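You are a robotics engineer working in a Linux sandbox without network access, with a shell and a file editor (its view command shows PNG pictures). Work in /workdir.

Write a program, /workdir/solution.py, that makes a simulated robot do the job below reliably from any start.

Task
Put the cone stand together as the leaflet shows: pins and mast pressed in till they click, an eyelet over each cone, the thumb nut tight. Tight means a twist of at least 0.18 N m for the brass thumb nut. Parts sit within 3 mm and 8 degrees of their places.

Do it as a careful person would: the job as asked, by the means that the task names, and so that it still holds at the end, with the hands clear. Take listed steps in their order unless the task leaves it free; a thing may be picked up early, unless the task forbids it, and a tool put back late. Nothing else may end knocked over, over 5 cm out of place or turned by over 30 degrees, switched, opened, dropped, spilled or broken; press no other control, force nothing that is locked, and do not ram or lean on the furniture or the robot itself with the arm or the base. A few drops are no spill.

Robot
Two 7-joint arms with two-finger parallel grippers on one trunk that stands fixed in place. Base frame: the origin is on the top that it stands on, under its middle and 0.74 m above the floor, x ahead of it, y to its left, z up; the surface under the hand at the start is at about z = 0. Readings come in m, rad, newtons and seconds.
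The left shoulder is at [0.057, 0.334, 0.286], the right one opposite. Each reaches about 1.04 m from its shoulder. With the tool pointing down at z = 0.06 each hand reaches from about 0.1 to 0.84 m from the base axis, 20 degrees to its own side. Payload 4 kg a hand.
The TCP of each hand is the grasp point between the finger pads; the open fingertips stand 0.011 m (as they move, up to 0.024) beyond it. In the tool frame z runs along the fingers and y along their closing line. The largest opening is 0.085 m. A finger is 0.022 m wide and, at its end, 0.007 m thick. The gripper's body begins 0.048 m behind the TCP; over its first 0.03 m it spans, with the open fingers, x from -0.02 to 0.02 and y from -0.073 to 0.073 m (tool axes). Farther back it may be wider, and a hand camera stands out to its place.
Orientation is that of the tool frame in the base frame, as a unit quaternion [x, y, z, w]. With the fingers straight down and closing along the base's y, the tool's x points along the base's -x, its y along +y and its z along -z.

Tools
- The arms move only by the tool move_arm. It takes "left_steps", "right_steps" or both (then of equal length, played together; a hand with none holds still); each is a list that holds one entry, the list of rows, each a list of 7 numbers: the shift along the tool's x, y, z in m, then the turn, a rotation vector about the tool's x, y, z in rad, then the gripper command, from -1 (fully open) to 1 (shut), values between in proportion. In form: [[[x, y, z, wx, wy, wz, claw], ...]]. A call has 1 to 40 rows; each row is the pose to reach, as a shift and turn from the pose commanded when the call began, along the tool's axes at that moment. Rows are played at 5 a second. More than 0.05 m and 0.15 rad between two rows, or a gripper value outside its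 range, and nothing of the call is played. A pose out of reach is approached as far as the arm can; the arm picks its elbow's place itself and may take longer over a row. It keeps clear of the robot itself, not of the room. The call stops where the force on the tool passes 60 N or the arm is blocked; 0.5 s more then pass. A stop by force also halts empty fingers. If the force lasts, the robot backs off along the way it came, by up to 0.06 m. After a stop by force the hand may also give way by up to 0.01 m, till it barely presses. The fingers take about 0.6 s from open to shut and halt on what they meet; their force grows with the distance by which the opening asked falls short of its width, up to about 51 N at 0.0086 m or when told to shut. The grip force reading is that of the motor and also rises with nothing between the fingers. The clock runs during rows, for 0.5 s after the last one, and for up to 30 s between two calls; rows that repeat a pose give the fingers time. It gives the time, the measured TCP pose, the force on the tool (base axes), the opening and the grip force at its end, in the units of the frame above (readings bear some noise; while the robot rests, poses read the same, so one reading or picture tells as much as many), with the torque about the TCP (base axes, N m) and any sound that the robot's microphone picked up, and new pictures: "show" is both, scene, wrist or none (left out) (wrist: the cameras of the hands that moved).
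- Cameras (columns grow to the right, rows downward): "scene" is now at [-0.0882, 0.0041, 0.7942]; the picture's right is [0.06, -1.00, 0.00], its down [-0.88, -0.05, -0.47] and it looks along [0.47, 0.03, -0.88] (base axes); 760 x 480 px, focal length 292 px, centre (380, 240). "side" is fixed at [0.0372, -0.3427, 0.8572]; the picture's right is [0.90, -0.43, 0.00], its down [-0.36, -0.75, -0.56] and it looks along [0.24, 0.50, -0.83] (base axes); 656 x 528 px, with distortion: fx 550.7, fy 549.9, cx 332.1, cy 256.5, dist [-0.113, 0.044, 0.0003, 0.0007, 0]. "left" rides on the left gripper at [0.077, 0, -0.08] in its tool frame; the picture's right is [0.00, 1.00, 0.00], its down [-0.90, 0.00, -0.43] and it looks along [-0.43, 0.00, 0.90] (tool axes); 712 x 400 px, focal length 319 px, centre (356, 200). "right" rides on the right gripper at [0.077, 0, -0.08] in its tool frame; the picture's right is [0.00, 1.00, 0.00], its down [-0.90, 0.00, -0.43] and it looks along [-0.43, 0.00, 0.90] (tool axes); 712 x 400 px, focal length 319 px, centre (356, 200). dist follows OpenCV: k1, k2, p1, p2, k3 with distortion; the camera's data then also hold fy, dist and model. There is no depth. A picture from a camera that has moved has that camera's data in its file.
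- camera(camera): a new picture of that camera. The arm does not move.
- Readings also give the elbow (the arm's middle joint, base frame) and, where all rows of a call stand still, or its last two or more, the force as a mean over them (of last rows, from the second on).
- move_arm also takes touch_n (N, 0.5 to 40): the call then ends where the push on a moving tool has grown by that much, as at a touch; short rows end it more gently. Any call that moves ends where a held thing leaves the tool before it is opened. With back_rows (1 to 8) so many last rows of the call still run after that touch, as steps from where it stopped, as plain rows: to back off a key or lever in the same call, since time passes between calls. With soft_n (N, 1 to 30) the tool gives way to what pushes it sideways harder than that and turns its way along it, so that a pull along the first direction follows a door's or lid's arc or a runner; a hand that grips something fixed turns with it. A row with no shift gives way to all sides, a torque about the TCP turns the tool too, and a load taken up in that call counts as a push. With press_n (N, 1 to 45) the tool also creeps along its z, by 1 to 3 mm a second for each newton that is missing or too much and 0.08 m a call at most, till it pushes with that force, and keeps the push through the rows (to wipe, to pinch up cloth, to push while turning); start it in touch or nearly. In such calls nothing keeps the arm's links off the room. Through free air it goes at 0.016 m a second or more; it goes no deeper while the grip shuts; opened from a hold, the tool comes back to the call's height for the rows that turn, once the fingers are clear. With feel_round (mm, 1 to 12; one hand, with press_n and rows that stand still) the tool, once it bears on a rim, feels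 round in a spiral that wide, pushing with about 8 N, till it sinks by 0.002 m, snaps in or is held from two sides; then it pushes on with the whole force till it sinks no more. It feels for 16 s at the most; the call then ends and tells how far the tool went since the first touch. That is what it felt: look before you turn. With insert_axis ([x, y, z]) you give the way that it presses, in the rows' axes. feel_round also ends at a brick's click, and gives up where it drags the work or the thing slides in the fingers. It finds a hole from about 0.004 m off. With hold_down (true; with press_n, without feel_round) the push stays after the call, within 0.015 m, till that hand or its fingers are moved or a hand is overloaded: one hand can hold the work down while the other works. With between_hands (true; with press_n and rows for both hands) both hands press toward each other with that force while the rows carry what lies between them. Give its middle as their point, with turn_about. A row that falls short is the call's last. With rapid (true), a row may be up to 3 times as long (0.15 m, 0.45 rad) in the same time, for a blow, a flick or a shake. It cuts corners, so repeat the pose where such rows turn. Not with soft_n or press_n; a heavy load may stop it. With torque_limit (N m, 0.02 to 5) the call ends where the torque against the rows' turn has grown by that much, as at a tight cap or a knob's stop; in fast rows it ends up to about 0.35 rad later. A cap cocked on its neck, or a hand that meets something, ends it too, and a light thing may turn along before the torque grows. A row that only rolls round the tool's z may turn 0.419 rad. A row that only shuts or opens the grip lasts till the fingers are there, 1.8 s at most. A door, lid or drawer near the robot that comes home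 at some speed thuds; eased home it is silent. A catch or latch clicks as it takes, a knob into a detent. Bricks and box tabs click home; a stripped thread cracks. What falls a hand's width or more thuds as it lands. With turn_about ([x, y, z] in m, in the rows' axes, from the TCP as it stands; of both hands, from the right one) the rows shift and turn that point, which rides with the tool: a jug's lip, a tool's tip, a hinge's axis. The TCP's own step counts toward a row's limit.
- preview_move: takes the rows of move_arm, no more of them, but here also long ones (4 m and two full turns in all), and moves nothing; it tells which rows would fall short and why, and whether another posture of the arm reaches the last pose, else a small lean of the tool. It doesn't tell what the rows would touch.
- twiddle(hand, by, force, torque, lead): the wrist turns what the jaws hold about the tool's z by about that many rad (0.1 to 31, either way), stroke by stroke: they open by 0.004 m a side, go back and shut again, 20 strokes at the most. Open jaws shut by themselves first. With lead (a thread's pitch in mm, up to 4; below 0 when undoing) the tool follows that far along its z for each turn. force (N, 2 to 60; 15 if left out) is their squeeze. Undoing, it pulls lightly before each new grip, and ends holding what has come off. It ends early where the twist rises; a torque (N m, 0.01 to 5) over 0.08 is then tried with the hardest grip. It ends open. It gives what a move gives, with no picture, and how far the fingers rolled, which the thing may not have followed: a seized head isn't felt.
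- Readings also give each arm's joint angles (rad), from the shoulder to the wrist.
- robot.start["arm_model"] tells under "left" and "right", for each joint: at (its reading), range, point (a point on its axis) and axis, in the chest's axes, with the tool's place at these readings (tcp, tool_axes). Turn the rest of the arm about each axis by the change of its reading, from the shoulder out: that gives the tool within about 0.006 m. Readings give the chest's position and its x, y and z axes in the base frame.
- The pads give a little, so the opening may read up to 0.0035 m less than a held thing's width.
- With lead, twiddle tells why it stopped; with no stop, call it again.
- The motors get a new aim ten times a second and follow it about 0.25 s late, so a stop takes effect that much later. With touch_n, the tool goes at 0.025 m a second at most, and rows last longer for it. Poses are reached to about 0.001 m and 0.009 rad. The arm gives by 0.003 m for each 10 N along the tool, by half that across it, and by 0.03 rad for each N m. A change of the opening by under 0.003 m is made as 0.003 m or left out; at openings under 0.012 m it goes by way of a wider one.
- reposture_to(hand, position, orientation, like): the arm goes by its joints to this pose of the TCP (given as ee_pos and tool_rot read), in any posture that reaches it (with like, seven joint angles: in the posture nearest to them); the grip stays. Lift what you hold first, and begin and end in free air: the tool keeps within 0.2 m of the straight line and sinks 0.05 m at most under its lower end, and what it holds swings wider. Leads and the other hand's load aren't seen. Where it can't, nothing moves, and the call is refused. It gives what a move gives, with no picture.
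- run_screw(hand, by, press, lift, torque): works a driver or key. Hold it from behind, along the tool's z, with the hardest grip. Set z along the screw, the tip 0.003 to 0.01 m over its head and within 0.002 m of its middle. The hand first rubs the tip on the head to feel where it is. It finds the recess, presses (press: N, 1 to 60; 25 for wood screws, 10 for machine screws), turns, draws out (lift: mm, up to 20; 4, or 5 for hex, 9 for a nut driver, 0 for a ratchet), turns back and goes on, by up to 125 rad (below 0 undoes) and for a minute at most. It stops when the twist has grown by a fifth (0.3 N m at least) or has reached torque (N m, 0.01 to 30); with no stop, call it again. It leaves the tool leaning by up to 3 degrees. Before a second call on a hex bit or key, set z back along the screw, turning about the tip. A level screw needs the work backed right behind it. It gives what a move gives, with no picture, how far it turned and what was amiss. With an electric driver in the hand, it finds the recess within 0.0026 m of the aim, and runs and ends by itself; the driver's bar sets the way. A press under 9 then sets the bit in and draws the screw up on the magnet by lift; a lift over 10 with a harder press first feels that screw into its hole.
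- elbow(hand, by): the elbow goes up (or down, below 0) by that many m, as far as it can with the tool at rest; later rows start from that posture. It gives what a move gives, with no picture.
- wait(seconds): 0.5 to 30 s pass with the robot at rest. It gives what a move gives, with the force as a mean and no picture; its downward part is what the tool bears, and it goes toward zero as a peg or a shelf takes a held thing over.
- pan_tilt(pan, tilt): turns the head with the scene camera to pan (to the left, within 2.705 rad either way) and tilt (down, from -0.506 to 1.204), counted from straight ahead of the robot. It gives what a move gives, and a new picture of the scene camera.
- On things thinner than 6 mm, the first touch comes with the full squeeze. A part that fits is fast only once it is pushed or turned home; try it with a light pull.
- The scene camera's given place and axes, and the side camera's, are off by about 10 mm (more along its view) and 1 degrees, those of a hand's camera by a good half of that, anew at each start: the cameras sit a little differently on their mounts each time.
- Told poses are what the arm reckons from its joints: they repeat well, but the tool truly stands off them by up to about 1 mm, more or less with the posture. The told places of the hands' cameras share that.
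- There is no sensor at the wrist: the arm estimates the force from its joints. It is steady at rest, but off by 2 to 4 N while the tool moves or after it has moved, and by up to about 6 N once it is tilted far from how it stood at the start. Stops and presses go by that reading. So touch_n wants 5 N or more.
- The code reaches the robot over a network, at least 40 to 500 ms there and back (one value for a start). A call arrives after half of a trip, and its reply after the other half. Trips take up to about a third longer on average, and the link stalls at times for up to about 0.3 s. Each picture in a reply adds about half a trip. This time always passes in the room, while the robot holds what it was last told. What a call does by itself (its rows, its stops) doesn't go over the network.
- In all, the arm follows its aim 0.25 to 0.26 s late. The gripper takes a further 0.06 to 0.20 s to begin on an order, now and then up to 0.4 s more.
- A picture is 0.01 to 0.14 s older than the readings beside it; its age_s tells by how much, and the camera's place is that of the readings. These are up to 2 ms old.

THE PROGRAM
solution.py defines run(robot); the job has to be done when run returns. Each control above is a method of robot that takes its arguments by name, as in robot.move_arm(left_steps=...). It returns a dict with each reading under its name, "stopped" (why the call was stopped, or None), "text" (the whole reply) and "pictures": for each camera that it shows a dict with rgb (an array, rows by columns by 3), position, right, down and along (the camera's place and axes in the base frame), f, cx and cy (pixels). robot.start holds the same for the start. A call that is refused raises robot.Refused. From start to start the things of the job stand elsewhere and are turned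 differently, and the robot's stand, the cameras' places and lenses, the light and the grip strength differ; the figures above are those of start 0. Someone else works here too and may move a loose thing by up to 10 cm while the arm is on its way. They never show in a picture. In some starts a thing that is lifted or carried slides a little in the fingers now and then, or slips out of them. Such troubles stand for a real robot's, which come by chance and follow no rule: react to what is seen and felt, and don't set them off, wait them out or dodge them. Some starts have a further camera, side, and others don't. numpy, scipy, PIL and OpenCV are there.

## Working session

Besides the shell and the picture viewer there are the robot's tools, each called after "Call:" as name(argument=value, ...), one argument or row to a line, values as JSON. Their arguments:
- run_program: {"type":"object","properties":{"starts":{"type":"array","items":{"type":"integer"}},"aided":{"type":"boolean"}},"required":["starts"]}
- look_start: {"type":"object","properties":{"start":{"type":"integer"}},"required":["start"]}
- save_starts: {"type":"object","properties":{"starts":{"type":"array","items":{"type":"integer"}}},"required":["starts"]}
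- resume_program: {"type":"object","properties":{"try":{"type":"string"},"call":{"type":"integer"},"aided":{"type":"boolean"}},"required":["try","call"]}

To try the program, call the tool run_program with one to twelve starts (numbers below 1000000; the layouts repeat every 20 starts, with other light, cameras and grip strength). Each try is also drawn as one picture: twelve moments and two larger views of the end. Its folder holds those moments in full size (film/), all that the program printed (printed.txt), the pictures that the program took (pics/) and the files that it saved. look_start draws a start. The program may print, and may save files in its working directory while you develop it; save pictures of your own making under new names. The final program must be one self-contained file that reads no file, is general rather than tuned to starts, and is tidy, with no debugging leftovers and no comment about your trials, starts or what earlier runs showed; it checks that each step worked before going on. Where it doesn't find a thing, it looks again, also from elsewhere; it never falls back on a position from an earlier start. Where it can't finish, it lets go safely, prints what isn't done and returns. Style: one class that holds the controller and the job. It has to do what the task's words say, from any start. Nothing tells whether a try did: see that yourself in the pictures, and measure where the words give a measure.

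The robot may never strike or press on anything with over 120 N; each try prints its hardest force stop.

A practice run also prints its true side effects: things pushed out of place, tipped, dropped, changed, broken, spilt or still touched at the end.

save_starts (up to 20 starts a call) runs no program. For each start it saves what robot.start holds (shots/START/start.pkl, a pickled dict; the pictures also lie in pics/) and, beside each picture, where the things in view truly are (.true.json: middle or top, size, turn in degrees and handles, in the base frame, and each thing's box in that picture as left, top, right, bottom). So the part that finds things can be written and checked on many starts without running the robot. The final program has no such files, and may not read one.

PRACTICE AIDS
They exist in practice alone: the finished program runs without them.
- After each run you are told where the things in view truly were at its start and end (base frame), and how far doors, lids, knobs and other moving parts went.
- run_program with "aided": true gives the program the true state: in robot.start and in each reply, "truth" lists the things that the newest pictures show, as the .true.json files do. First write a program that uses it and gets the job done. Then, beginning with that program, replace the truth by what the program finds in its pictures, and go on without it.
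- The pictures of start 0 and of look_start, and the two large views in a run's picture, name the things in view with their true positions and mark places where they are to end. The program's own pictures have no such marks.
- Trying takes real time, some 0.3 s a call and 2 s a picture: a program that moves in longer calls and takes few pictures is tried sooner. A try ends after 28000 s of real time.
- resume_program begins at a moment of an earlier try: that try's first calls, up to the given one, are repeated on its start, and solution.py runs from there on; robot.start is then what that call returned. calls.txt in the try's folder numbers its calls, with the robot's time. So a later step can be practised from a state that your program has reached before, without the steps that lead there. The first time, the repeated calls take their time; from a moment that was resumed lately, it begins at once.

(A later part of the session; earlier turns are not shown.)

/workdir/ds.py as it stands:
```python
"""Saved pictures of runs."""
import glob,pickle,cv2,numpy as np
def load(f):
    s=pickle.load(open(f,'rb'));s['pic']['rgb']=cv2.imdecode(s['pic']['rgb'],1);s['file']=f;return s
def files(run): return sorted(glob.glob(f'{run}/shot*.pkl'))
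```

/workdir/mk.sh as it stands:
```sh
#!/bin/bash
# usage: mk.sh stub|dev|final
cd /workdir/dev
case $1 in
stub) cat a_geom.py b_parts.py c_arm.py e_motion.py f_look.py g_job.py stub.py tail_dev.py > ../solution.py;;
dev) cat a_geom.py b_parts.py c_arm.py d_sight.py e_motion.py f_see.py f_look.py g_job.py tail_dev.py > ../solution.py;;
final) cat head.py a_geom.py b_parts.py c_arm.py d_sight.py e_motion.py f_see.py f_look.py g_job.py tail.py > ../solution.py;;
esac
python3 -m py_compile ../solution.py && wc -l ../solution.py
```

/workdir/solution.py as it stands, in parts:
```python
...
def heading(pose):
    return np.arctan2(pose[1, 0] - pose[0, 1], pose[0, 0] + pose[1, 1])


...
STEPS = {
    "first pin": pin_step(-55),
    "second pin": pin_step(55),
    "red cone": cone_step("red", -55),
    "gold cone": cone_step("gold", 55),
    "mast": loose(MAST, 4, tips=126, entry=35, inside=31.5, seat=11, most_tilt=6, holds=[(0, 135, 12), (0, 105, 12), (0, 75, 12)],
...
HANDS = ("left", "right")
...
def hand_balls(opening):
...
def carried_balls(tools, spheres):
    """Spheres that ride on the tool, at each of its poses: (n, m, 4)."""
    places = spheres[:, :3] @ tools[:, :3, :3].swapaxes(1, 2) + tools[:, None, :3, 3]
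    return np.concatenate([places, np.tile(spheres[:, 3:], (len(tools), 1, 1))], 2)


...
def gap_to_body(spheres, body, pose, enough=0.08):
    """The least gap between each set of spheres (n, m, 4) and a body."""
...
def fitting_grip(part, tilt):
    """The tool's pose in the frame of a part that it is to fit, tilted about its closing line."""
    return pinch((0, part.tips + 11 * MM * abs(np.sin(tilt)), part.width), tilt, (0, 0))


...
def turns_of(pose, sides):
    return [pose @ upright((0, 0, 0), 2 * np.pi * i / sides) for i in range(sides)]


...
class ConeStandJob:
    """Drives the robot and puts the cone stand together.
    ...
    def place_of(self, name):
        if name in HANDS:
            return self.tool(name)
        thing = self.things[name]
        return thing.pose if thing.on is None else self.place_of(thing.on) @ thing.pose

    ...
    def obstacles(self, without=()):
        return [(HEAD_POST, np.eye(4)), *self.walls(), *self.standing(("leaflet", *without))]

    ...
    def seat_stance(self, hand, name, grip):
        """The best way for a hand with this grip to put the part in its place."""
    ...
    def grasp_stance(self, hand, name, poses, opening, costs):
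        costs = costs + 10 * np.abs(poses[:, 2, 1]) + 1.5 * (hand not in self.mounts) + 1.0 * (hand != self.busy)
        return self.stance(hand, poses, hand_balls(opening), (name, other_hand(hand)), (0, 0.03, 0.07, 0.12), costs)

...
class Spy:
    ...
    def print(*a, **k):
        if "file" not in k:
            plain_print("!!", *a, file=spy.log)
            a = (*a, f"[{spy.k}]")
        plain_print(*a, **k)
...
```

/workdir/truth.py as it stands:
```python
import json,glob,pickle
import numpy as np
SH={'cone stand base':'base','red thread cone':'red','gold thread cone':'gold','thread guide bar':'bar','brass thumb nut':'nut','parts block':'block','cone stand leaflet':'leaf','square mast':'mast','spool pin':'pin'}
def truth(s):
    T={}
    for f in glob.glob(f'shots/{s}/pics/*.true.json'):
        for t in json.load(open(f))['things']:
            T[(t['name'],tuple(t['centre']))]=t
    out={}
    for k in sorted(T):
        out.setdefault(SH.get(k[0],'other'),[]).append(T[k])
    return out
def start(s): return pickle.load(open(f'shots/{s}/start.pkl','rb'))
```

```bash
cd /workdir && cat dev/f_look.py dev/tail_dev.py
```

```text
    # ------------------------------------------------------------ looking for things

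    def survey(self):
        """Finds every thing in the pictures of the start, and looks round for those that they miss."""
        views = {camera: self.view_of(camera, self.robot.start["pictures"][camera]) for camera in ("scene", *HANDS)}
        for name in SOUGHT:
            self.sight(name, views["scene"], 0.7)
        self.find("leaflet")
        self.measure_table(views["scene"])
        for hand in HANDS:
            self.refresh(views[hand])
        for name in SOUGHT:
            self.find(name)

    def look_from(self, hands, poses, costs):
        """A hand's picture from the best of these tool poses; None if there is no getting there."""
        loads = {hand: self.riders(hand) for hand in HANDS}
        plan = cheapest(self.stance(hand, poses, self.tool_balls(hand) if loads[hand] else hand_balls(FULL_OPENING),
                                    (other_hand(hand),), costs=costs + 3 * (hand not in self.mounts))
                        for hand in hands if not loads[other_hand(hand)])
        if plan.cost == np.inf:
            return None
        try:
            self.make_room(plan.hand, plan.joints)
            self.travel(plan.hand, plan.pose, plan.swivel, None if loads[plan.hand] else FULL_OPENING)
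        except RuntimeError as trouble:
            if self.riders(plan.hand) != loads[plan.hand]:
                raise
            print(f"Can't look from there: {trouble}.")
            return None
        return self.look(plan.hand)

    def views_round(self, place, heights):
        """One hand's pictures of a place from different sides, with the tool at these heights or a little over."""
        hands, sides = HANDS, []
        options = np.array(list(product((0, 0.05, 0.1), (0.05, -0.02, 0.12), YAWS)))
        for height in heights:
            poses = np.array([upright((*place[:2], height + more), yaw) @ TOOL_DOWN @ frame((back, 0, 0)) for more, back, yaw in options])
            costs = 15 * options[:, 0] + 20 * np.abs(options[:, 1] - 0.05)
            view = self.look_from(hands, poses, costs + sum(3 * np.clip(poses[:, :3, 0] @ side + 0.3, 0, 2) for side in sides))
            if view is not None:
                hands = [view.camera]
                sides.append(self.tool(view.camera)[:3, 0])
                yield view

    def lookouts(self, last):
        """Pictures from elsewhere: the head's and the hands' from above, those nearest to a thing's last pose first."""
        if self.things["leaflet"].lost:
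            pan, tilt = self.state["head pan, tilt"]
            for turn, nod in ((0, -0.3), (-0.5, -0.1), (0.5, -0.1), (0, 0)):
                yield self.view_of("scene", self.call("pan_tilt", pan=pan + turn, tilt=tilt + nod)["pictures"]["scene"])
            return
        places = carry(self.place_of("leaflet"), [(x, y, 0) for x in (0, 0.2, -0.2, 0.36, -0.36) for y in (-0.24, -0.42)])
        if last is not None:
            yield from self.views_round(last[:3, 3], (0.28, 0.28))
            places = sorted(places, key=lambda place: norm(place - last[:3, 3]))
        for place in places:
            yield self.look("scene")
            yield from self.views_round(place, (0.28,))

    def find(self, name):
        """Makes sure that the place of the thing, or of its carrier, is known."""
        name = self.things[name].on or name
        last = self.things[name].pose
        if not self.things[name].lost:
            return
        if name in self.fallen and norm((last - self.seat_of(name))[:2, 3]) < 0.04 and self.seen_in_place(name):
            return
        for _ in range(3):
            if any(self.search(name, view) for view in self.lookouts(last)):
                return
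            self.decoys = []
            if name in STEPS and last is not None:
                self.fallen.add(name)
        raise LookupError(f"the {name} isn't to be seen")

    def search(self, name, view):
        """Looks for a lost thing all over a picture; tells whether it was found."""
        if name not in self.fallen:
            return self.sight(name, view, 0.7) is not None
        fit = self.locate_fallen(name, [view], 0.7)
        return fit.score > 0.3 and self.inspect(name, fit.pose)

    def inspect(self, name, guess):
        """Measures from three sides how a part lies that should be near this pose; tells whether it is there."""
        last, self.things[name] = self.things[name], Rec(on=None, pose=guess, lost=False)
        place, heights = self.middle_of(name), (0.3, 0.28, 0.28) if name == "mast" else (0.18, 0.13, 0.13)
        views = list(self.views_round(place, heights))
        while views and views[0].camera not in self.mounts:
            self.calibrate(views[0].camera)
            views = list(self.views_round(place, heights))
        fit = self.locate_fallen(name, views, 0.1) if len(views) > 1 else Rec(score=0.0)
        if fit.score < 0.45:
            self.things[name] = changed(last, lost=True)
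            self.decoys.append((name, place))
            return False
        lying = STEPS[name].sides > 2 and abs(fit.pose[2, 2]) < 0.9
        self.things[name] = Rec(on=None, pose=levelled(fit.pose) if lying else fit.pose, lost=False)
        return True

    def seen_in_place(self, name, least=0.5):
        """Looks from up to three sides whether the part is in or on its counterpart, and how far up it stands."""
        part, last, fits = STEPS[name], self.things[name], []
        self.things[name] = Rec(on="base", pose=part.seat, lost=False)
        height = part.entry + part.top + 0.04
        for view in chain([self.look(self.busy)], self.views_round(self.seat_of(name)[:3, 3], (height, height))):
            self.sight("base", view, 0.1)
            fits.append(self.measure_seated(name, view))
            if fits[-1].support > 0.6 and fits[-1].pose[2, 3] < part.seat[2, 3] + 2.5 * MM:
                fits = fits[-1:]
                break
        best = max(fits, key=lambda fit: fit.support)
        if best.support > least:
            self.things[name].pose = shifted(part.seat, max(best.pose[2, 3] - part.seat[2, 3], 0) * UP)
        else:
            self.things[name] = last
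            self.lose(name)
        return best.support > least

    def calibrate(self, hand):
        """Learns how the hand's camera really sits, from views of the base all round."""
        for more in (0, 0.04, 0.08, 0.02):
            fits = []
            rolls = np.array([2.3, 0.8, -0.8, -2.3]) * (1 if self.joints(hand)[6] > 0 else -1)
            for roll, wanted, aside in zip(rolls, (0.25, 0.13, 0.21, 0.13), (0, 0.03, -0.04, -0.02)):
                self.find("base")
                poses = np.array([upright((*self.place_of("base")[:2, 3], height), yaw) @ TOOL_DOWN @ frame((more / 2, aside, 0))
                                  for height in (0.13, 0.17, 0.21, 0.25) for yaw in np.arange(18) * np.pi / 9])
                costs = np.abs(solve(self.arms[hand], poses, 0)[0][:, 6] - roll) + 10 * np.abs(poses[:, 2, 3] - wanted - more)
                view = self.look_from([hand], poses, costs)
                fits.append(view and self.spot("base", view))
                if fits[-1] is None or distance(fits[0].pose, fits[-1].pose) > 0.035:
                    break
            else:
                return self.adjust_mount(hand, fits)
        raise RuntimeError(f"the {hand} hand gets no good views of the base")


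import pickle, sys, time, traceback


class Spy:
    """Development only: logs calls and saves pictures."""
    def __init__(self, robot):
        self.r, self.start, self.Refused, self.n, self.k = robot, robot.start, robot.Refused, 0, 0
        self.log = open("log.txt", "w", buffering=1)
        self.job = None
        self.cpu = time.process_time()

    def stack(self):
        skip = ("run", "call", "wrapped", "stack", "<module>", "play", "<genexpr>", "<lambda>", "_run_code", "_run_module_as_main", "fit", "complete", "put_in", "noted", "look_from", "glide")
        return [f.name for f in traceback.extract_stack() if f.name not in skip][-5:]

    def __getattr__(self, name):
        def wrapped(**kw):
            self.k += 1
            cpu = time.process_time() - self.cpu
            try:
                rep = getattr(self.r, name)(**kw)
            except self.Refused as e:
                print(self.k, name, "REFUSED", e, kw, file=self.log)
                raise
            self.cpu = time.process_time()
            st = "/".join(self.stack())
            if name in ("camera", "pan_tilt"):
                cam = kw.get("camera", "scene")
                self.n += 1
                pic = dict(rep["pictures"][cam])
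                pic["rgb"] = cv2.imencode(".png", np.ascontiguousarray(pic["rgb"], np.uint8))[1]
                job = self.job
                self.truth = rep.get("truth")
                pickle.dump(dict(pic=pic, camera=cam, state={k: v for k, v in job.state.items() if k not in ("pictures", "truth", "text")},
                                 truth=rep.get("truth"), tag=st, things={k: vars(v) for k, v in job.things.items()}, mounts=job.mounts,
                                 extra=dict(head_error=job.head_error, table_end=job.table_end, fallen=job.fallen, decoys=job.decoys), call=self.k),
                            open(f"shot{self.n:03d}.pkl", "wb"))
                print(self.k, f"cpu {cpu:.1f} shot", self.n, cam, st, file=self.log)
                return rep
            h = kw.get("hand") or ("left" if "left_steps" in kw else "right" if "right_steps" in kw else self.job.busy or "left")
            opts = {k: v for k, v in kw.items() if k in ("press_n", "touch_n", "feel_round")}
            extra = [l for l in rep["text"].splitlines() if not l.startswith(("left", "right", "chest", "head", "time", "pictures", "truth"))]
            like = ""
            if "like" in kw:
                like = f"dq {np.abs(np.array(kw['like']) - rep[h + '_joint angles']).max():.2f} q {np.round(rep[h + '_joint angles'], 1).tolist()}"
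            print(self.k, f"t {rep['time']:.0f} cpu {cpu:.1f}", st, name, h[0], opts or "", rep[h + "_ee_pos"], "w", rep[h + "_width"], "F", rep[h + "_contact_force"], like, " | ".join(extra)[:260], file=self.log)
            return rep
        return wrapped


KEY = {"first pin": "spool pin", "second pin": "spool pin", "red cone": "red thread", "gold cone": "gold thread", "mast": "square mast", "guide bar": "guide bar", "thumb nut": "thumb nut"}


def against_truth(job, name, pose):
    c = carry(pose, STEPS[name].body.middle)
    ts = [t for t in getattr(job.robot, "truth", None) or [] if KEY[name] in t["name"]]
    out = f"at {(c * 1e3).round().astype(int).tolist()} lean {np.degrees(lean(pose)):.0f}"
    if ts:
        t = min(ts, key=lambda t: norm(c - t["centre"]))
        out += f"/{t['tilt']} err {((c - t['centre']) * 1e3).round(1).tolist()}"
    return out


def note(method, tell):
    plain = getattr(ConeStandJob, method)

    def noted(self, *a, **k):
        out = plain(self, *a, **k)
        print("##", method, tell(self, out, *a), file=self.robot.log)
        return out
    setattr(ConeStandJob, method, noted)


def tell_plan(j, p, *a):
    if p.cost == np.inf:
        return f"{a} none"
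    return f"{a} {p.hand} cost {p.cost:.1f} tool lean {np.degrees(np.pi - lean(p.pose)):.0f} cam {p.pose[2, 0]:.1f}" + (
        f" slant {np.degrees(slant(p.grip)):.0f} tcp {(p.grip[:3, 3] * 1e3).round().tolist()}" if hasattr(p, "grip") else f" rest {np.degrees(lean(p.rest)):.0f}")


note("locate_fallen", lambda j, f, n, vs, r: f"{n} views {len(vs)} score {f.score:.2f} " + (against_truth(j, n, f.pose) if f.score else ""))
note("measure_load", lambda j, ok, n, v: f"{n} {ok} slant {np.degrees(slant(j.things[n].pose)):.1f} " + against_truth(j, n, j.place_of(n)))
note("measure_seated", lambda j, f, n, v: f"{n} sup {f.support:.2f} dz {(f.pose - j.seat_of(n))[2, 3] * 1e3:.1f} " + against_truth(j, n, f.pose))
note("fitting_grasp", tell_plan)
note("turning_grasp", tell_plan)
note("choose_set_down", tell_plan)
note("screw_down", lambda j, t, h: f"twist {t:.2f}")
plain_print = print


def run(robot):
    global print
    spy = Spy(robot)

    def print(*a, **k):
        if "file" not in k:
            plain_print("!!", *a, file=spy.log)
            a = (*a, f"[{spy.k}]")
        plain_print(*a, **k)
    pickle.dump({k: v for k, v in robot.start.items()}, open("start.pkl", "wb"))
    spy.job = ConeStandJob(spy)
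    spy.job.run()
```

```bash
cd /workdir && cat dev/g_job.py
```

```text
    # ------------------------------------------------------------ taking a part

    def seat_stance(self, hand, name, grip):
        """The best way for a hand with this grip to put the part in its place."""
        part, turns = STEPS[name], turns_of(self.seat_of(name), STEPS[name].sides)
        rise = part.entry - part.seat[2, 3] + 0.04
        poses = np.array([turn @ grip for turn in turns])
        costs = -0.6 * np.clip(((self.place_of("base")[:3, 3] - poses[:, :3, 3]) * poses[:, :3, 0]).sum(1) / 0.055, -1, 0)
        if name == "thumb nut":
            costs = np.abs(solve(self.arms[hand], poses, 0)[0][:, 6] - 1.0 * self.arms[hand].axes[6, 2])
        return self.stance(hand, poses, hand_balls(part.opening), (name, other_hand(hand)), (0, rise / 2, max(rise, 0.09)), costs)

    def grasp_stance(self, hand, name, poses, opening, costs):
        costs = costs + 10 * np.abs(poses[:, 2, 1]) + 1.5 * (hand not in self.mounts) + 1.0 * (hand != self.busy)
        return self.stance(hand, poses, hand_balls(opening), (name, other_hand(hand)), (0, 0.03, 0.07, 0.12), costs)

    def fitting_grasp(self, name):
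        """The hand and the grip that suit both the place where the part is and where it goes."""
        part, plans = STEPS[name], []
        for tilt in (0, 0.25, -0.25, 0.5, -0.5):
            if abs(tilt) > part.most_tilt or cheapest(plans).cost < 4:
                break
            grip = fitting_grip(part, tilt)
            poses = np.array(turns_of(self.place_of(name), part.sides)) @ grip
            poses = poses[(np.abs(poses[:, 2, 1]) * (part.top - part.tips) < 8 * MM) & (poses[:, 2, 2] < -0.57)]
            for hand in HANDS if len(poses) else ():
                plan = self.grasp_stance(hand, name, poses, part.opening, 20 * abs(tilt))
                if plan.cost < np.inf:
                    seat = self.seat_stance(hand, name, grip)
                    plans.append(changed(plan, cost=plan.cost + seat.cost, seat=seat, grip=grip, width=part.width, opening=part.opening))
        return cheapest(plans)

    def turning_grasp(self, name):
        """Any pinch that the part's place leaves room for, with the tool as nearly along the part as may be."""
        part, obstacles, plans = STEPS[name], self.obstacles(), []
        turns = [turn for turn in turns_of(self.place_of(name), part.sides) if abs(turn[2, 1]) < 0.27]
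        for rank, hold in enumerate(part.holds):
            opening, options = hold[2] + 2 * FINGER_ROOM, []
            spheres = hand_balls(opening)
            for turn, leaning in product(turns[::1 + len(turns) // 13], (0, 0.3, -0.3, 0.6, -0.6, 0.8, -0.8, 0.95, -0.95)):
                tilt = wrap(np.arctan2(turn[2, 0], turn[2, 2]) + leaning)
                grips = np.array([pinch(hold, tilt, spot) for spot in PAD_SPOTS])
                placed = carried_balls(turn @ grips, spheres)
                gaps = np.min([gap_to_table(placed), *[gap_to_body(placed, *body, 0.01) for body in obstacles]], 0)
                options += [Rec(grip=grips[i], pose=turn @ grips[i], cost=10 * abs(tilt) + 0.4 * i + rank)
                            for i in np.flatnonzero(gaps > 1.3 * MM)[:1]]
            for hand in HANDS if options else ():
                plan = self.grasp_stance(hand, name, np.array([option.pose for option in options]), opening,
                                         np.array([option.cost for option in options]))
                if plan.cost < np.inf:
                    plans.append(changed(plan, seat=None, grip=options[plan.index].grip, width=hold[2], opening=opening))
        return cheapest(plans)

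    def overlap(self, name, tool, opening):
        """How far the tool has to rise till its fingertips are level with the part's top."""
        tips = carry(tool, [(x, 0, tip_depth(opening)) for x in (-0.011, 0.011)])
        return carry(self.place_of(name), STEPS[name].body.corners)[:, 2].max() - tips[:, 2].min()

    def close_in(self, name, plan):
        """Comes down over the part, looking on the way. Gives the grasp, or None if the part isn't there."""
        hand, grasp = plan.hand, plan.pose
        self.travel(hand, shifted(grasp, 0.12 * UP), plan.swivel, plan.opening)
        for _ in range(2):
            if self.spot(name, self.look(hand)) is None and name not in self.fallen:
                return None
            grasp = min((turn @ plan.grip for turn in turns_of(self.place_of(name), STEPS[name].sides)),
                        key=lambda pose: distance(pose, plan.pose))
            if distance(grasp, plan.pose) > (0.02 if plan.seat else 4 * MM):
                return None
            self.reach(hand, shifted(grasp, max(self.overlap(name, grasp, plan.width) + 0.012, 0.035) * UP))
        return grasp

    def pick(self, name):
        """Shuts a hand on the part; gives the plan, which has a seat if the grip is one for fitting."""
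        for _ in range(7):
            self.find(name)
            plan = self.fitting_grasp(name)
            if plan.cost == np.inf and not self.begun(name):
                plan = self.turning_grasp(name)
            if plan.cost == np.inf:
                self.shunned = []
                self.lose(name)
                raise RuntimeError(f"neither hand can take the {name}")
            hand = plan.hand
            self.make_room(hand, [posture for stance in (plan, plan.seat) if stance for posture in stance.joints[[0, -1]]])
            if hand not in self.mounts:
                self.calibrate(hand)
                continue
            grasp = self.close_in(name, plan)
            if grasp is not None:
                break
        else:
            raise RuntimeError(f"the {name} is never where it was seen")
        self.lower(hand, grasp)
        if distance(self.tool(hand), grasp) < 3 * MM:
            self.set_fingers(hand, 0)
        if abs(self.state[hand + "_width"] - plan.width) > 2.2 * MM + 0.07 * plan.width:
            self.set_fingers(hand, plan.opening)
            self.shunned.append((hand, grasp))
            self.lose(name)
            raise RuntimeError(f"the fingers didn't get hold of the {name}")
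        inside = inverse(self.tool(hand)) @ grasp @ inverse(plan.grip)
        inside[1, 3] = 0
        self.things[name] = Rec(on=hand, pose=inside, lost=False, width=plan.width)
        return plan

    def lift_out(self, hand, name):
        """Lifts the held part straight up, clear of whatever it stands in or on."""
        place = self.place_of(name)
        at_seat = norm((place - self.seat_of(name))[:2, 3]) < 0.01
        self.rise(hand, max(0.055, at_seat * (STEPS[name].entry + 0.03 - place[2, 3])))

    def take(self, name):
        """Gets the part into a grip for fitting, by turning it in stages if it lies wrong. Gives the hand."""
        for _ in range(7):
            plan = self.pick(name)
            if not self.begun(name):
                self.lift_out(plan.hand, name)
            if plan.seat:
                return plan.hand
            self.set_aside(plan.hand, name)
        raise RuntimeError(f"the {name} can't be got the right way up")

    # ------------------------------------------------------------ putting a part down

    def free_spots(self):
        """A few places on the table with room round them, near the base."""
        places = carry(self.place_of("leaflet"), [(x, y, 0) for x in np.linspace(-0.27, 0.3, 20) for y in np.linspace(-0.57, -0.18, 14)])
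        room = np.min([*[gap_to_body(low_points(places), *body, 0.2) for body in self.obstacles()],
                       *[norm(places[:, :2] - arm.points[0, :2]) - 0.12 for arm in self.arms.values()]], 0)
        costs, spots = 40 * np.clip(0.13 - room, 0, 1) + 4 * norm(places - self.place_of("base")[:3, 3]), []
        for _ in range(5):
            spots.append(Rec(place=places[costs.argmin()], cost=costs.min()))
            costs[norm(places - spots[-1].place) < 0.08] = np.inf
        return spots

    def choose_set_down(self, hand, name):
        """Where and how to put the held part down: as nearly upright as the grip allows, and handy to take again."""
        part, thing, spots = STEPS[name], self.things[name], self.free_spots()
        grip, spheres, without = inverse(thing.pose), hand_balls(thing.width + 2 * FINGER_ROOM), (other_hand(hand),)
        for degrees, gap, way in product(part.set_downs, (0, 3 * MM), (1, -1)):
            rest = shifted(resting(part.body, way * degrees), gap * UP)
            if (rest @ grip)[2, 2] > -0.5 or gap_to_table(carried_balls((rest @ grip)[None], spheres))[0] < 1.3 * MM:
                continue
            rests = np.array([upright(spot.place, yaw) @ rest for spot in spots for yaw in YAWS])
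            again = pinch(part.holds[0], -way * np.radians(max(degrees - 45, 0)), (0, -0.02))
            later = np.min([self.stance(hand, rests @ turn, spheres, without).each for turn in turns_of(again, 2)], 0)
            costs = np.repeat([spot.cost for spot in spots], len(YAWS)) + np.minimum(later, 10)
            plan = self.stance(hand, rests @ grip, spheres, without, (0, 0.04, 0.1), costs)
            if plan.cost < np.inf:
                return changed(plan, rest=rests[plan.index])
        raise RuntimeError(f"there is no room to put the {name} down")

    def set_aside(self, hand, name):
        """Puts the held part down on the table and looks how it has come to rest."""
        thing = self.things[name]
        for _ in range(3):
            plan = self.choose_set_down(hand, name)
            self.make_room(hand, plan.joints[[0, -1]])
            self.travel(hand, shifted(plan.pose, 0.04 * UP), plan.swivel)
            self.measure_load(name, self.look(hand))
            goal = plan.rest @ inverse(thing.pose)
            if distance(goal, plan.pose) < 1.5 * MM:
                break
        self.reach(hand, shifted(goal, 0.02 * UP))
        self.lower(hand, goal)
        self.let_go(hand, name, thing.width + 2 * FINGER_ROOM)
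        self.fallen.add(name)
        self.call("wait", seconds=2)
        self.inspect(name, self.place_of(name))

    def let_go(self, hand, name, opening):
        """Opens the fingers and takes them up clear of the part."""
        self.things[name] = Rec(on=None, pose=self.place_of(name), lost=False, seen_by=hand)
        self.set_fingers(hand, opening)
        self.rise(hand, self.overlap(name, self.tool(hand), opening) + 0.025)

    # ------------------------------------------------------------ fitting a part

    def doubt(self, name, reason):
        """Has a step done over for this reason, but only the first time that it comes up."""
        if (name, reason) not in self.doubts:
            self.doubts.add((name, reason))
            raise RuntimeError(reason)

    def line_up(self, hand, name):
        """Brings the held part to just over its place, measuring both in the hand's camera."""
        part, thing = STEPS[name], self.things[name]
        rise = part.entry - part.seat[2, 3]
        for _ in range(5):
            self.find("base")
            plan = self.seat_stance(hand, name, inverse(thing.pose))
            if plan.cost == np.inf:
                raise RuntimeError(f"the {hand} hand can't bring the {name} to its place")
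            self.make_room(hand, plan.joints[[0, -1]])
            self.travel(hand, shifted(plan.pose, (rise + 0.04) * UP), plan.swivel)
            self.lower(hand, shifted(plan.pose, (rise + 0.02) * UP))
            for attempt in range(5):
                view = self.look(hand)
                if self.spot("base", view) is None:
                    break
                if not self.measure_load(name, view):
                    self.doubt(name, f"the {name} doesn't show in the fingers as it should")
                if slant(thing.pose) > part.most_tilt:
                    raise RuntimeError(f"the {name} has swung in the fingers")
                goal = min((turn @ inverse(thing.pose) for turn in turns_of(self.seat_of(name), part.sides)),
                           key=lambda pose: distance(pose, plan.pose))
                if distance(goal, plan.pose) > 0.04:
                    break
                goal = shifted(goal, (rise + 7 * MM) * UP)
                near = attempt > 0 and distance(self.tool(hand), goal) < 2 * MM
                self.lower(hand, goal)
                if near:
                    return
        raise RuntimeError(f"the {name} couldn't be lined up with its place")

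    def height_over_seat(self, name):
        return self.place_of(name)[2, 3] - STEPS[name].seat[2, 3]

    def sink(self, hand, force):
        """Lets the held part down till it bears; tells whether a click was heard."""
        for _ in range(10):
            before = self.tool(hand)[2, 3]
            if self.press(hand, force):
                return True
            if before - self.tool(hand)[2, 3] < 0.7 * MM:
                break
        return False

    def stir(self, hand, radius):
        """Presses lightly while circling, so that a part that is caught on an edge drops in."""
        angle = np.linspace(0, 6 * np.pi, 36)
        level = radius * np.sin(angle / 6)[:, None] * np.c_[np.cos(angle), np.sin(angle), 0 * angle]
        return self.press(hand, 6, np.c_[level @ self.tool(hand)[:3, :3], np.zeros((36, 3))])

    def set_in(self, hand, name):
        """Gets the lined-up part into or onto its counterpart; tells whether it clicked already."""
        part = STEPS[name]
        force = 16 if part.clicks else 7
        if part.entry - part.seat[2, 3] > 0.03:
            self.lower(hand, shifted(self.tool(hand), (2 * MM - self.height_over_seat(name)) * UP))
        heard = self.sink(hand, 7) or (part.clicks and self.sink(hand, force))
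        for coax in (lambda: self.stir(hand, 1.2 * MM), lambda: self.stir(hand, 2.5 * MM),
                     lambda: self.press(hand, 10, np.zeros((2, 6)), feel_round=5), None):
            if heard or self.place_of(name)[2, 3] < part.inside:
                return heard
            self.measure_load(name, self.look(hand))
            if self.begun(name):
                return False
            if coax is None or norm((self.place_of(name) - self.seat_of(name))[:2, 3]) > 5 * MM:
                raise RuntimeError(f"the {name} doesn't go in")
            heard = coax() or self.sink(hand, force)

    def press_home(self, hand):
        """Presses harder and harder till the click; tells whether it came."""
        if any(self.sink(hand, force) for force in (30, 45)):
            return True
        self.press(hand, 45, np.zeros((3, 6)))
        return clicked(self.glide(hand, shifted(self.tool(hand), -0.022 * UP), MM))

    def screw_down(self, hand):
        """Runs the nut down its stud and tightens it; gives the largest twist that was felt."""
        self.things["thumb nut"] = Rec(on="base", pose=STEPS["thumb nut"].seat, lost=False)
        self.aims.pop(hand, None)
        lowest = self.tool(hand)[2, 3] - 9 * MM
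        for _ in range(6):
            stopped = self.call("twiddle", hand=hand, by=31, force=25, torque=0.25, lead=1.0)["stopped"]
            if "twist" in (stopped or "") or self.tool(hand)[2, 3] < lowest:
                break
        twists, opening = [], STEPS["thumb nut"].width + 0.01
        self.set_fingers(hand, opening)
        stroke = np.linspace(0, 1, 13)[1:, None] * [0, 0, 0, 0, 0, 0.7]
        if self.joints(hand)[6] * self.arms[hand].axes[6, 2] < -1.9:
            self.play(hand, -stroke[3::4])
        while len(twists) < 2 or (max(twists) < 0.22 and len(twists) < 6):
            self.set_fingers(hand, 0)
            loaded = self.play(hand, stroke)[hand + "_moment"][2]
            self.set_fingers(hand, opening)
            twists.append(loaded - self.state[hand + "_moment"][2])
            self.play(hand, -stroke[3::4])
        return max(twists)

    def put_in(self, name):
        """Takes the part to its place, makes it fast and lets go; tells whether a click was heard."""
        part = STEPS[name]
        hand = self.things[name].on if self.things[name].on in HANDS else self.take(name)
        if not self.begun(name):
            self.line_up(hand, name)
        heard = self.set_in(hand, name)
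        if part.clicks:
            heard = heard or self.press_home(hand)
            self.press(hand, 3)
            if not heard:
                self.doubt(name, "no click was heard")
        twist = self.screw_down(hand) if name == "thumb nut" else np.inf
        self.let_go(hand, name, part.opening)
        if twist < 0.2:
            self.lose(name)
            raise RuntimeError(f"the twist rose to only {twist:.2f} N m")
        return heard

    def fit(self, name):
        """One go at a step. A cone or the bar that has dropped into its place needs no more than a look."""
        if self.things[name].on not in HANDS:
            self.find(name)
        settled = self.things[name].on not in HANDS and self.begun(name) and not STEPS[name].clicks and name != "thumb nut"
        heard = not settled and self.put_in(name)
        if not self.seen_in_place(name, 0.35 if heard else 0.5) or self.height_over_seat(name) > 3 * MM:
            raise RuntimeError(f"the {name} doesn't show in its place")

    # ------------------------------------------------------------ the job

    def recover(self, name, keep):
        """After a go that went wrong: gets the hand into free air. It keeps the part only if asked to and its grip is good."""
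        hand, part = self.busy, STEPS[name]
        if self.things[name].on in HANDS:
            hand = self.things[name].on
            good = self.measure_load(name, self.look(hand)) and slant(self.things[name].pose) < part.most_tilt
            if self.begun(name):
                self.let_go(hand, name, part.opening)
                self.lose(name)
            else:
                self.lift_out(hand, name)
                if not (keep and good and self.things[name].width == part.width):
                    self.set_aside(hand, name)
        elif hand is not None:
            if self.claw[hand] == 1 and self.state[hand + "_width"] > 3 * MM:
                self.set_fingers(hand, self.state[hand + "_width"] + 2 * FINGER_ROOM)
            self.rise(hand, np.clip((0.28 if name == "mast" else 0.15) - self.tool(hand)[2, 3], 0.04, 0.28))
            self.call("wait", seconds=3)

    def complete(self, name):
        """Does a step, with several goes if need be."""
        self.shunned, self.decoys = [], []
        for go in range(8):
            try:
                if go:
                    self.recover(name, keep=go % 2 == 1)
                return self.fit(name)
            except RuntimeError as trouble:
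                print(f"{name.capitalize()}: {trouble}.")
        raise RuntimeError(f"the {name} couldn't be fitted")

    def withdraw(self):
        """Puts down whatever a hand still holds, and takes the hand that was at work up and away."""
        for hand in HANDS:
            for name in self.riders(hand):
                with suppress(RuntimeError, LookupError):
                    self.recover(name, keep=False)
            for name in self.riders(hand):
                with suppress(RuntimeError):
                    self.lower(hand, shifted(self.tool(hand), -carry(self.place_of(name), STEPS[name].body.corners)[:, 2].min() * UP))
                    self.let_go(hand, name, self.things[name].width + 2 * FINGER_ROOM)
        if self.busy is not None:
            with suppress(RuntimeError):
                self.rise(self.busy, 0.08)

    def run(self):
        undone = list(STEPS)
        try:
            self.survey()
            while undone:
                self.complete(undone[0])
                undone.pop(0)
        except (RuntimeError, LookupError) as trouble:
            print(f"Giving up: {trouble}.")
        self.withdraw()
        print("Not fitted: " + ", ".join(undone) + "." if undone else "The cone stand is put together.")
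```

```bash
cd /workdir && ls runs | tail -20; cat t12.py t4.py; grep -E "^(!!|## (locate|turning|choose|screw|fitting))" runs/013_start19/log.txt | head -30
```

```text
011_start18
011_start19
011_start3
011_start5
011_start6
011_start7
012_start0
012_start12
012_start14
012_start16
012_start3
012_start8
013_start0
013_start11
013_start13
013_start17
013_start19
013_start3
013_start5
013_start7
"""planner test on saved layouts: grasps for upright and fallen parts"""
import sys,time
src=open('solution.py').read()
exec(src[:src.index('import pickle, sys, time, traceback')])
from truth import truth,start
import pickle
from ds import files,load
run=sys.argv[1]
st=pickle.load(open(run+'/start.pkl','rb'));j=ConeStandJob(Rec(start=st))
s=load(files(run)[9]);j.state.update(s['state']);j.things={k:Rec(**v) for k,v in s['things'].items()};j.mounts={h:np.eye(4) for h in HANDS};j.table_end=s['extra']['table_end']
def tell(p):
    if p.cost==np.inf: return 'none'
    return f"{p.hand} cost {p.cost:.1f} lean {np.degrees(np.pi-lean(p.pose)):.0f} cam {p.pose[2,0]:.1f}"+(f" slant {np.degrees(slant(p.grip)):.0f} tcp {(p.grip[:3,3]*1e3).round()}" if hasattr(p,'grip') else f" rest {np.degrees(lean(p.rest)):.0f} z{p.rest[2,3]*1e3:.0f}")
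rng=np.random.default_rng(0)
for name,deg in (('second pin',105.5),('red cone',97),('mast',90),('thumb nut',180),('thumb nut',53)):
    old=j.things[name];spot=j.free_spots()[1].place
    j.things[name]=Rec(on=None,pose=upright(spot,rng.uniform(0,6.3))@resting(STEPS[name].body,deg),lost=False)
    print(name,deg,spot.round(2))
    for k in range(5):
        t=time.time();p=j.fitting_grasp(name)
        if p.cost<np.inf: print('   fit',tell(p));break
        p=j.turning_grasp(name);print('   turn',tell(p),f'{time.time()-t:.1f}s')
        if p.cost==np.inf: break
        j.things[name]=Rec(on=p.hand,pose=inverse(p.grip),lost=False,width=p.width);t=time.time()
        q=j.choose_set_down(p.hand,name);print('   down',tell(q),f'{time.time()-t:.1f}s')
        d=np.degrees(lean(q.rest));d={15:0,105:90}.get(round(d),d) if 'pin' not in name else d
        j.things[name]=Rec(on=None,pose=upright(q.rest[:3,3]*[1,1,0],np.arctan2(q.rest[1,2],q.rest[0,2]))@resting(STEPS[name].body,d),lost=False)
    j.things[name]=old
exec(open('/workdir/ev.py').read())
exec(open('dev/e_motion.py').read()+open('dev/f_see.py').read())
import pickle
def setup(run):
    st=pickle.load(open(run+'/start.pkl','rb'));j=ConeStandJob(Rec(start=st));j.head_error=np.zeros(3);return j
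def at(j,s):
    j.state.update(s['state']);j.things={k:Rec(**v) for k,v in s['things'].items()}
    return j.view_of(s['camera'],s['pic'])
def calib(j,shots,h):
    j.mounts.pop(h,None);fs=[j.locate('base',at(j,s),.1) for s in shots if s['camera']==h and 'calibrate' in s['tag']][-4:]
    if not fs: return
    f=j.adjust_mount(h,fs);f.each=[round(float(x.score),2) for x in fs]
    j.mounts[h]=f.mount;return f
def draw(v,rgb,items,z=3,pad=15):
    im=cv2.resize((255*(rgb/255.)**.7).astype(np.uint8),None,fx=z,fy=z,interpolation=cv2.INTER_CUBIC);al=[]
    for body,pose in items:
        m=match_edges(v,body,pose,1.5)
        if m is None: continue
        p=project(v,carry(pose,m.points));al.append(p)
        for q,o,s in zip((p+.5)*z-.5,m.offset,m.strength): cv2.circle(im,(int(q[0]*16),int(q[1]*16)),16,(0,255,255) if abs(o)<.7 and s>.3 else (255,0,255),-1,cv2.LINE_AA,4)
    if not al: return im[:10,:10]
    al=np.vstack(al);a=np.maximum(al.min(0)-pad,0).astype(int)*z;b=(al.max(0)+pad).astype(int)*z
    return im[a[1]:b[1],a[0]:b[0]]
RUNS=['runs/009_start0','runs/009_start1']+[f'runs/010_start{i}' for i in (2,4,5,6,7,8,9,10)]
if __name__=='__main__':
  for run in RUNS:
    j=setup(run);shots=[load(f) for f in files(run)]
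    for h in HANDS:
        f=calib(j,shots,h)
        if f: print(run,h,'mount',f.mount[:3,3]*1e3,np.degrees(turn_of(f.mount)),'base',(f.pose[:3,3]-j.place_of('base')[:3,3])[:2]*1e3,f'sup {f.support:.2f}',f.each)
## fitting_grasp ('first pin',) right cost 7.5 tool lean 0 cam 0.0 slant 0 tcp [0.0, 0.0, 41.0]
## fitting_grasp ('first pin',) right cost 5.2 tool lean 0 cam 0.0 slant 0 tcp [0.0, 0.0, 41.0]
## fitting_grasp ('second pin',) none
## turning_grasp ('second pin',) right cost 5.9 tool lean 17 cam -0.3 slant 17 tcp [-5.0, 0.0, 53.0]
## choose_set_down ('right', 'second pin') right cost 2.4 tool lean 17 cam 0.3 rest 34
## locate_fallen second pin views 3 score 0.88 at [219, -145, 32] lean 34/35 err [-0.0, 0.2, 0.7]
## fitting_grasp ('second pin',) right cost 3.3 tool lean 34 cam -0.6 slant 0 tcp [0.0, 0.0, 41.0]
!! Second pin: the second pin slipped out of the fingers.
## locate_fallen second pin views 1 score 0.86 at [292, -43, 13] lean 106/105 err [-0.0, 0.4, -0.4]
## locate_fallen second pin views 3 score 0.73 at [292, -43, 13] lean 106/105 err [0.0, 0.3, -0.4]
## fitting_grasp ('second pin',) none
## turning_grasp ('second pin',) right cost 16.7 tool lean 54 cam 0.8 slant 51 tcp [-19.0, 0.0, 47.0]
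## choose_set_down ('right', 'second pin') right cost 2.1 tool lean 17 cam -0.3 rest 34
## choose_set_down ('right', 'second pin') right cost 1.9 tool lean 17 cam -0.3 rest 34
## locate_fallen second pin views 3 score 0.83 at [220, -143, 32] lean 34/34 err [-0.4, 0.1, 0.7]
## fitting_grasp ('second pin',) right cost 3.4 tool lean 34 cam -0.6 slant 0 tcp [0.0, 0.0, 41.0]
## fitting_grasp ('red cone',) right cost 4.0 tool lean 0 cam 0.0 slant 0 tcp [0.0, 0.0, 44.0]
## fitting_grasp ('gold cone',) right cost 1.7 tool lean 0 cam 0.0 slant 0 tcp [0.0, 0.0, 44.0]
## fitting_grasp ('mast',) right cost 1.9 tool lean 0 cam 0.0 slant 0 tcp [0.0, 0.0, 151.0]
## fitting_grasp ('guide bar',) right cost 4.3 tool lean 0 cam 0.0 slant 0 tcp [0.0, 0.0, 26.0]
## fitting_grasp ('thumb nut',) right cost 4.2 tool lean 0 cam 0.0 slant 0 tcp [0.0, 0.0, 30.0]
## screw_down twist 0.34
!! The cone stand is put together.
```

```bash
cd /workdir && ./mk.sh dev && cat > t13.py <<'EOF'
"""why is there no fitting grasp for the second pin?"""
import sys,time
src=open('solution.py').read()
exec(src[:src.index('import pickle, sys, time, traceback')])
import pickle
from ds import files,load
np.set_printoptions(precision=1,suppress=True,linewidth=200)
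for run in sys.argv[1:]:
    st=pickle.load(open(run+'/start.pkl','rb'));j=ConeStandJob(Rec(start=st))
    ss=[load(f) for f in files(run)[:20]]
    s=[s for s in ss if s['things']['first pin']['on']=='base'][0]
    j.state.update(s['state']);j.things={k:Rec(**v) for k,v in s['things'].items()};j.mounts={h:np.eye(4) for h in HANDS};j.table_end=s['extra']['table_end']
    name='second pin';part=STEPS[name]
    print(run,'block',j.place_of('block')[:2,3]*1e3,np.degrees(heading(j.place_of('block'))).round())
    for tilt in (0,.25,-.25,.3,-.3,.4,-.4,.5,-.5):
        grip=fitting_grip(part,tilt)
        poses=np.array(turns_of(j.place_of(name),part.sides))@grip
        sp=carried_balls(poses,hand_balls(part.opening))
        obs=j.obstacles((name,))
        g=np.array([gap_to_body(sp,*b) for b in obs])
        out=[]
        for hand in HANDS:
            p=j.grasp_stance(hand,name,poses,part.opening,0);q=j.seat_stance(hand,name,grip)
            out.append((round(float(p.cost),1),round(float(q.cost),1)))
        k=g.min(0).argmax()
        print('  ',tilt,out,'best gap',(g[:,k]*1e3).min().round(1),'by',g[:,k].argmin(),'of',len(obs))
EOF
python3 t13.py runs/013_start19 runs/013_start5 runs/013_start13 runs/013_start11 runs/013_start7
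```

```text
1752 ../solution.py
runs/013_start19 block [310.5 235.1] -2.0
   0 [(inf, 2.0), (inf, 1.8)] best gap -18.6 by 10 of 11
   0.25 [(inf, 2.1), (inf, 1.8)] best gap -3.3 by 10 of 11
   -0.25 [(inf, 2.0), (inf, 1.9)] best gap 0.4 by 10 of 11
   0.3 [(inf, 2.1), (inf, 1.8)] best gap -4.4 by 10 of 11
   -0.3 [(inf, 2.0), (5.3, 1.9)] best gap 3.9 by 10 of 11
   0.4 [(inf, 2.2), (inf, 2.0)] best gap -0.9 by 10 of 11
   -0.4 [(6.1, 2.0), (4.4, 1.9)] best gap 5.7 by 4 of 11
   0.5 [(6.2, 2.3), (6.0, 2.1)] best gap 2.6 by 10 of 11
   -0.5 [(5.8, 2.0), (3.8, 2.0)] best gap 5.6 by 4 of 11
runs/013_start5 block [ 426.  -175.4] 9.0
   0 [(inf, inf), (inf, 2.2)] best gap -18.6 by 10 of 11
   0.25 [(inf, 4.8), (inf, 2.0)] best gap -3.3 by 10 of 11
   -0.25 [(inf, 4.9), (inf, 1.9)] best gap 0.4 by 10 of 11
   0.3 [(inf, 4.1), (inf, 2.0)] best gap -4.4 by 10 of 11
   -0.3 [(5.3, 4.1), (5.5, 2.0)] best gap 3.9 by 10 of 11
   0.4 [(inf, 3.2), (inf, 2.1)] best gap -0.9 by 10 of 11
   -0.4 [(4.4, 3.0), (4.7, 2.0)] best gap 5.7 by 4 of 11
   0.5 [(6.0, 2.7), (5.9, 2.2)] best gap 2.6 by 10 of 11
   -0.5 [(3.9, 2.2), (4.2, 2.0)] best gap 5.6 by 4 of 11
runs/013_start13 block [324.1 206.6] 8.0
   0 [(inf, 2.0), (inf, 1.9)] best gap -18.6 by 10 of 11
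   0.25 [(inf, 1.9), (inf, 1.9)] best gap -3.3 by 10 of 11
   -0.25 [(inf, 1.9), (inf, 1.8)] best gap 0.4 by 10 of 11
   0.3 [(inf, 1.9), (inf, 1.9)] best gap -4.4 by 10 of 11
   -0.3 [(5.6, 2.0), (5.4, 1.8)] best gap 3.9 by 10 of 11
   0.4 [(inf, 1.9), (inf, 2.0)] best gap -0.9 by 10 of 11
   -0.4 [(4.7, 2.0), (4.5, 1.9)] best gap 5.7 by 4 of 11
   0.5 [(6.1, 2.0), (5.8, 2.0)] best gap 2.6 by 10 of 11
   -0.5 [(4.2, 2.0), (3.9, 2.0)] best gap 5.6 by 4 of 11
runs/013_start11 block [441.2 234.2] -47.0
   0 [(inf, 2.0), (inf, 1.9)] best gap -18.6 by 10 of 11
   0.25 [(inf, 2.3), (inf, 2.1)] best gap -3.3 by 10 of 11
   -0.25 [(inf, 2.0), (inf, 1.9)] best gap 0.4 by 10 of 11
   0.3 [(inf, 2.5), (inf, 2.2)] best gap -4.4 by 10 of 11
   -0.3 [(5.3, 2.0), (6.6, 1.9)] best gap 3.9 by 10 of 11
   0.4 [(inf, 2.6), (inf, 2.2)] best gap -0.9 by 10 of 11
   -0.4 [(4.4, 2.0), (5.4, 1.9)] best gap 5.7 by 4 of 11
   0.5 [(6.0, 2.6), (5.7, 2.3)] best gap 2.6 by 10 of 11
   -0.5 [(3.9, 2.0), (4.6, 1.9)] best gap 5.6 by 4 of 11
runs/013_start7 block [368.  309.4] -12.0
   0 [(inf, 1.8), (inf, 1.9)] best gap -18.6 by 10 of 11
   0.25 [(inf, 1.9), (inf, 1.8)] best gap -3.3 by 10 of 11
   -0.25 [(inf, 1.8), (inf, 1.9)] best gap 0.4 by 10 of 11
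   0.3 [(inf, 1.9), (inf, 1.8)] best gap -4.4 by 10 of 11
   -0.3 [(7.6, 1.9), (6.2, 1.9)] best gap 3.9 by 10 of 11
   0.4 [(inf, 2.1), (inf, 1.9)] best gap -0.9 by 10 of 11
   -0.4 [(5.3, 1.9), (4.8, 1.9)] best gap 5.7 by 4 of 11
   0.5 [(6.2, 2.1), (5.7, 1.9)] best gap 2.6 by 10 of 11
   -0.5 [(4.7, 1.9), (4.1, 1.9)] best gap 5.6 by 4 of 11
```

```bash
cd /workdir && grep -n "tilt" dev_v2/*.py | head -30; for r in runs/012_start0 runs/012_start12 runs/012_start14 runs/013_start7; do echo $r; grep -E "^##" $r/log.txt | grep -i "second pin" | head -8; done
```

```text
dev_v2/c_arm.py:135:def grip_of(kind, tilt=0.0):
dev_v2/c_arm.py:136:    """The tool's pose in the frame of an upright part that it grips, tilted about its closing line."""
dev_v2/c_arm.py:137:    tips = frame((0, 0, kind.tips + 11 * MM * abs(np.sin(tilt))), (0, tilt, 0))
dev_v2/f_look.py:20:            pan, tilt = self.state["head pan, tilt"]
dev_v2/f_look.py:22:                yield self.view_of("scene", self.call("pan_tilt", pan=pan + turn, tilt=tilt + nod)["pictures"]["scene"])
dev_v2/g_job.py:20:        for tilt in (0, 0.25, -0.25, 0.5, -0.5):
dev_v2/g_job.py:21:            grip = grip_of(part, tilt)
dev_v2/g_job.py:27:                    plan.cost += plan.seat.cost + 20 * abs(tilt) + 1.5 * (hand not in self.mounts) + 1.0 * (hand != self.busy)
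dev_v2/stub.py:46:        if norm(err) > .0015 or t["tilt"] > 1:
dev_v2/stub.py:47:            print("  !! load", name, (err * 1e3).round(1), "tilt", t["tilt"], "t", self.state["time"])
dev_v2/tail_dev.py:28:            if name in ("camera", "pan_tilt"):
dev_v2/x0.py:4:def down(yaw, tilt=0.0):
dev_v2/x0.py:5:    return Rot.from_euler('z', yaw).as_matrix() @ np.diag([-1., 1, -1]) @ Rot.from_euler('y', tilt).as_matrix()
dev_v2/x_assembly.py:4:def down(yaw, tilt=0.0):
dev_v2/x_assembly.py:5:    return Rot.from_euler('z', yaw).as_matrix() @ np.diag([-1., 1, -1]) @ Rot.from_euler('y', tilt).as_matrix()
runs/012_start0
runs/012_start12
runs/012_start14
runs/013_start7
## fitting_grasp ('second pin',) none
## turning_grasp ('second pin',) left cost 6.5 tool lean 17 cam -0.3 slant 17 tcp [-4.0, 0.0, 74.0]
## choose_set_down ('left', 'second pin') left cost 2.1 tool lean 17 cam 0.3 rest 34
## measure_load second pin True slant 17.5 at [373, 475, 70] lean 34/34 err [0.0, -1.0, -0.6]
## choose_set_down ('left', 'second pin') left cost 1.9 tool lean 17 cam 0.3 rest 34
## measure_load second pin True slant 17.5 at [373, 477, 72] lean 34/34 err [0.6, -0.9, -0.5]
## locate_fallen second pin views 3 score 0.93 at [371, 477, 32] lean 34/34 err [-0.1, -0.7, 0.7]
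## fitting_grasp ('second pin',) left cost 3.4 tool lean 34 cam -0.6 slant 0 tcp [0.0, 0.0, 41.0]
```

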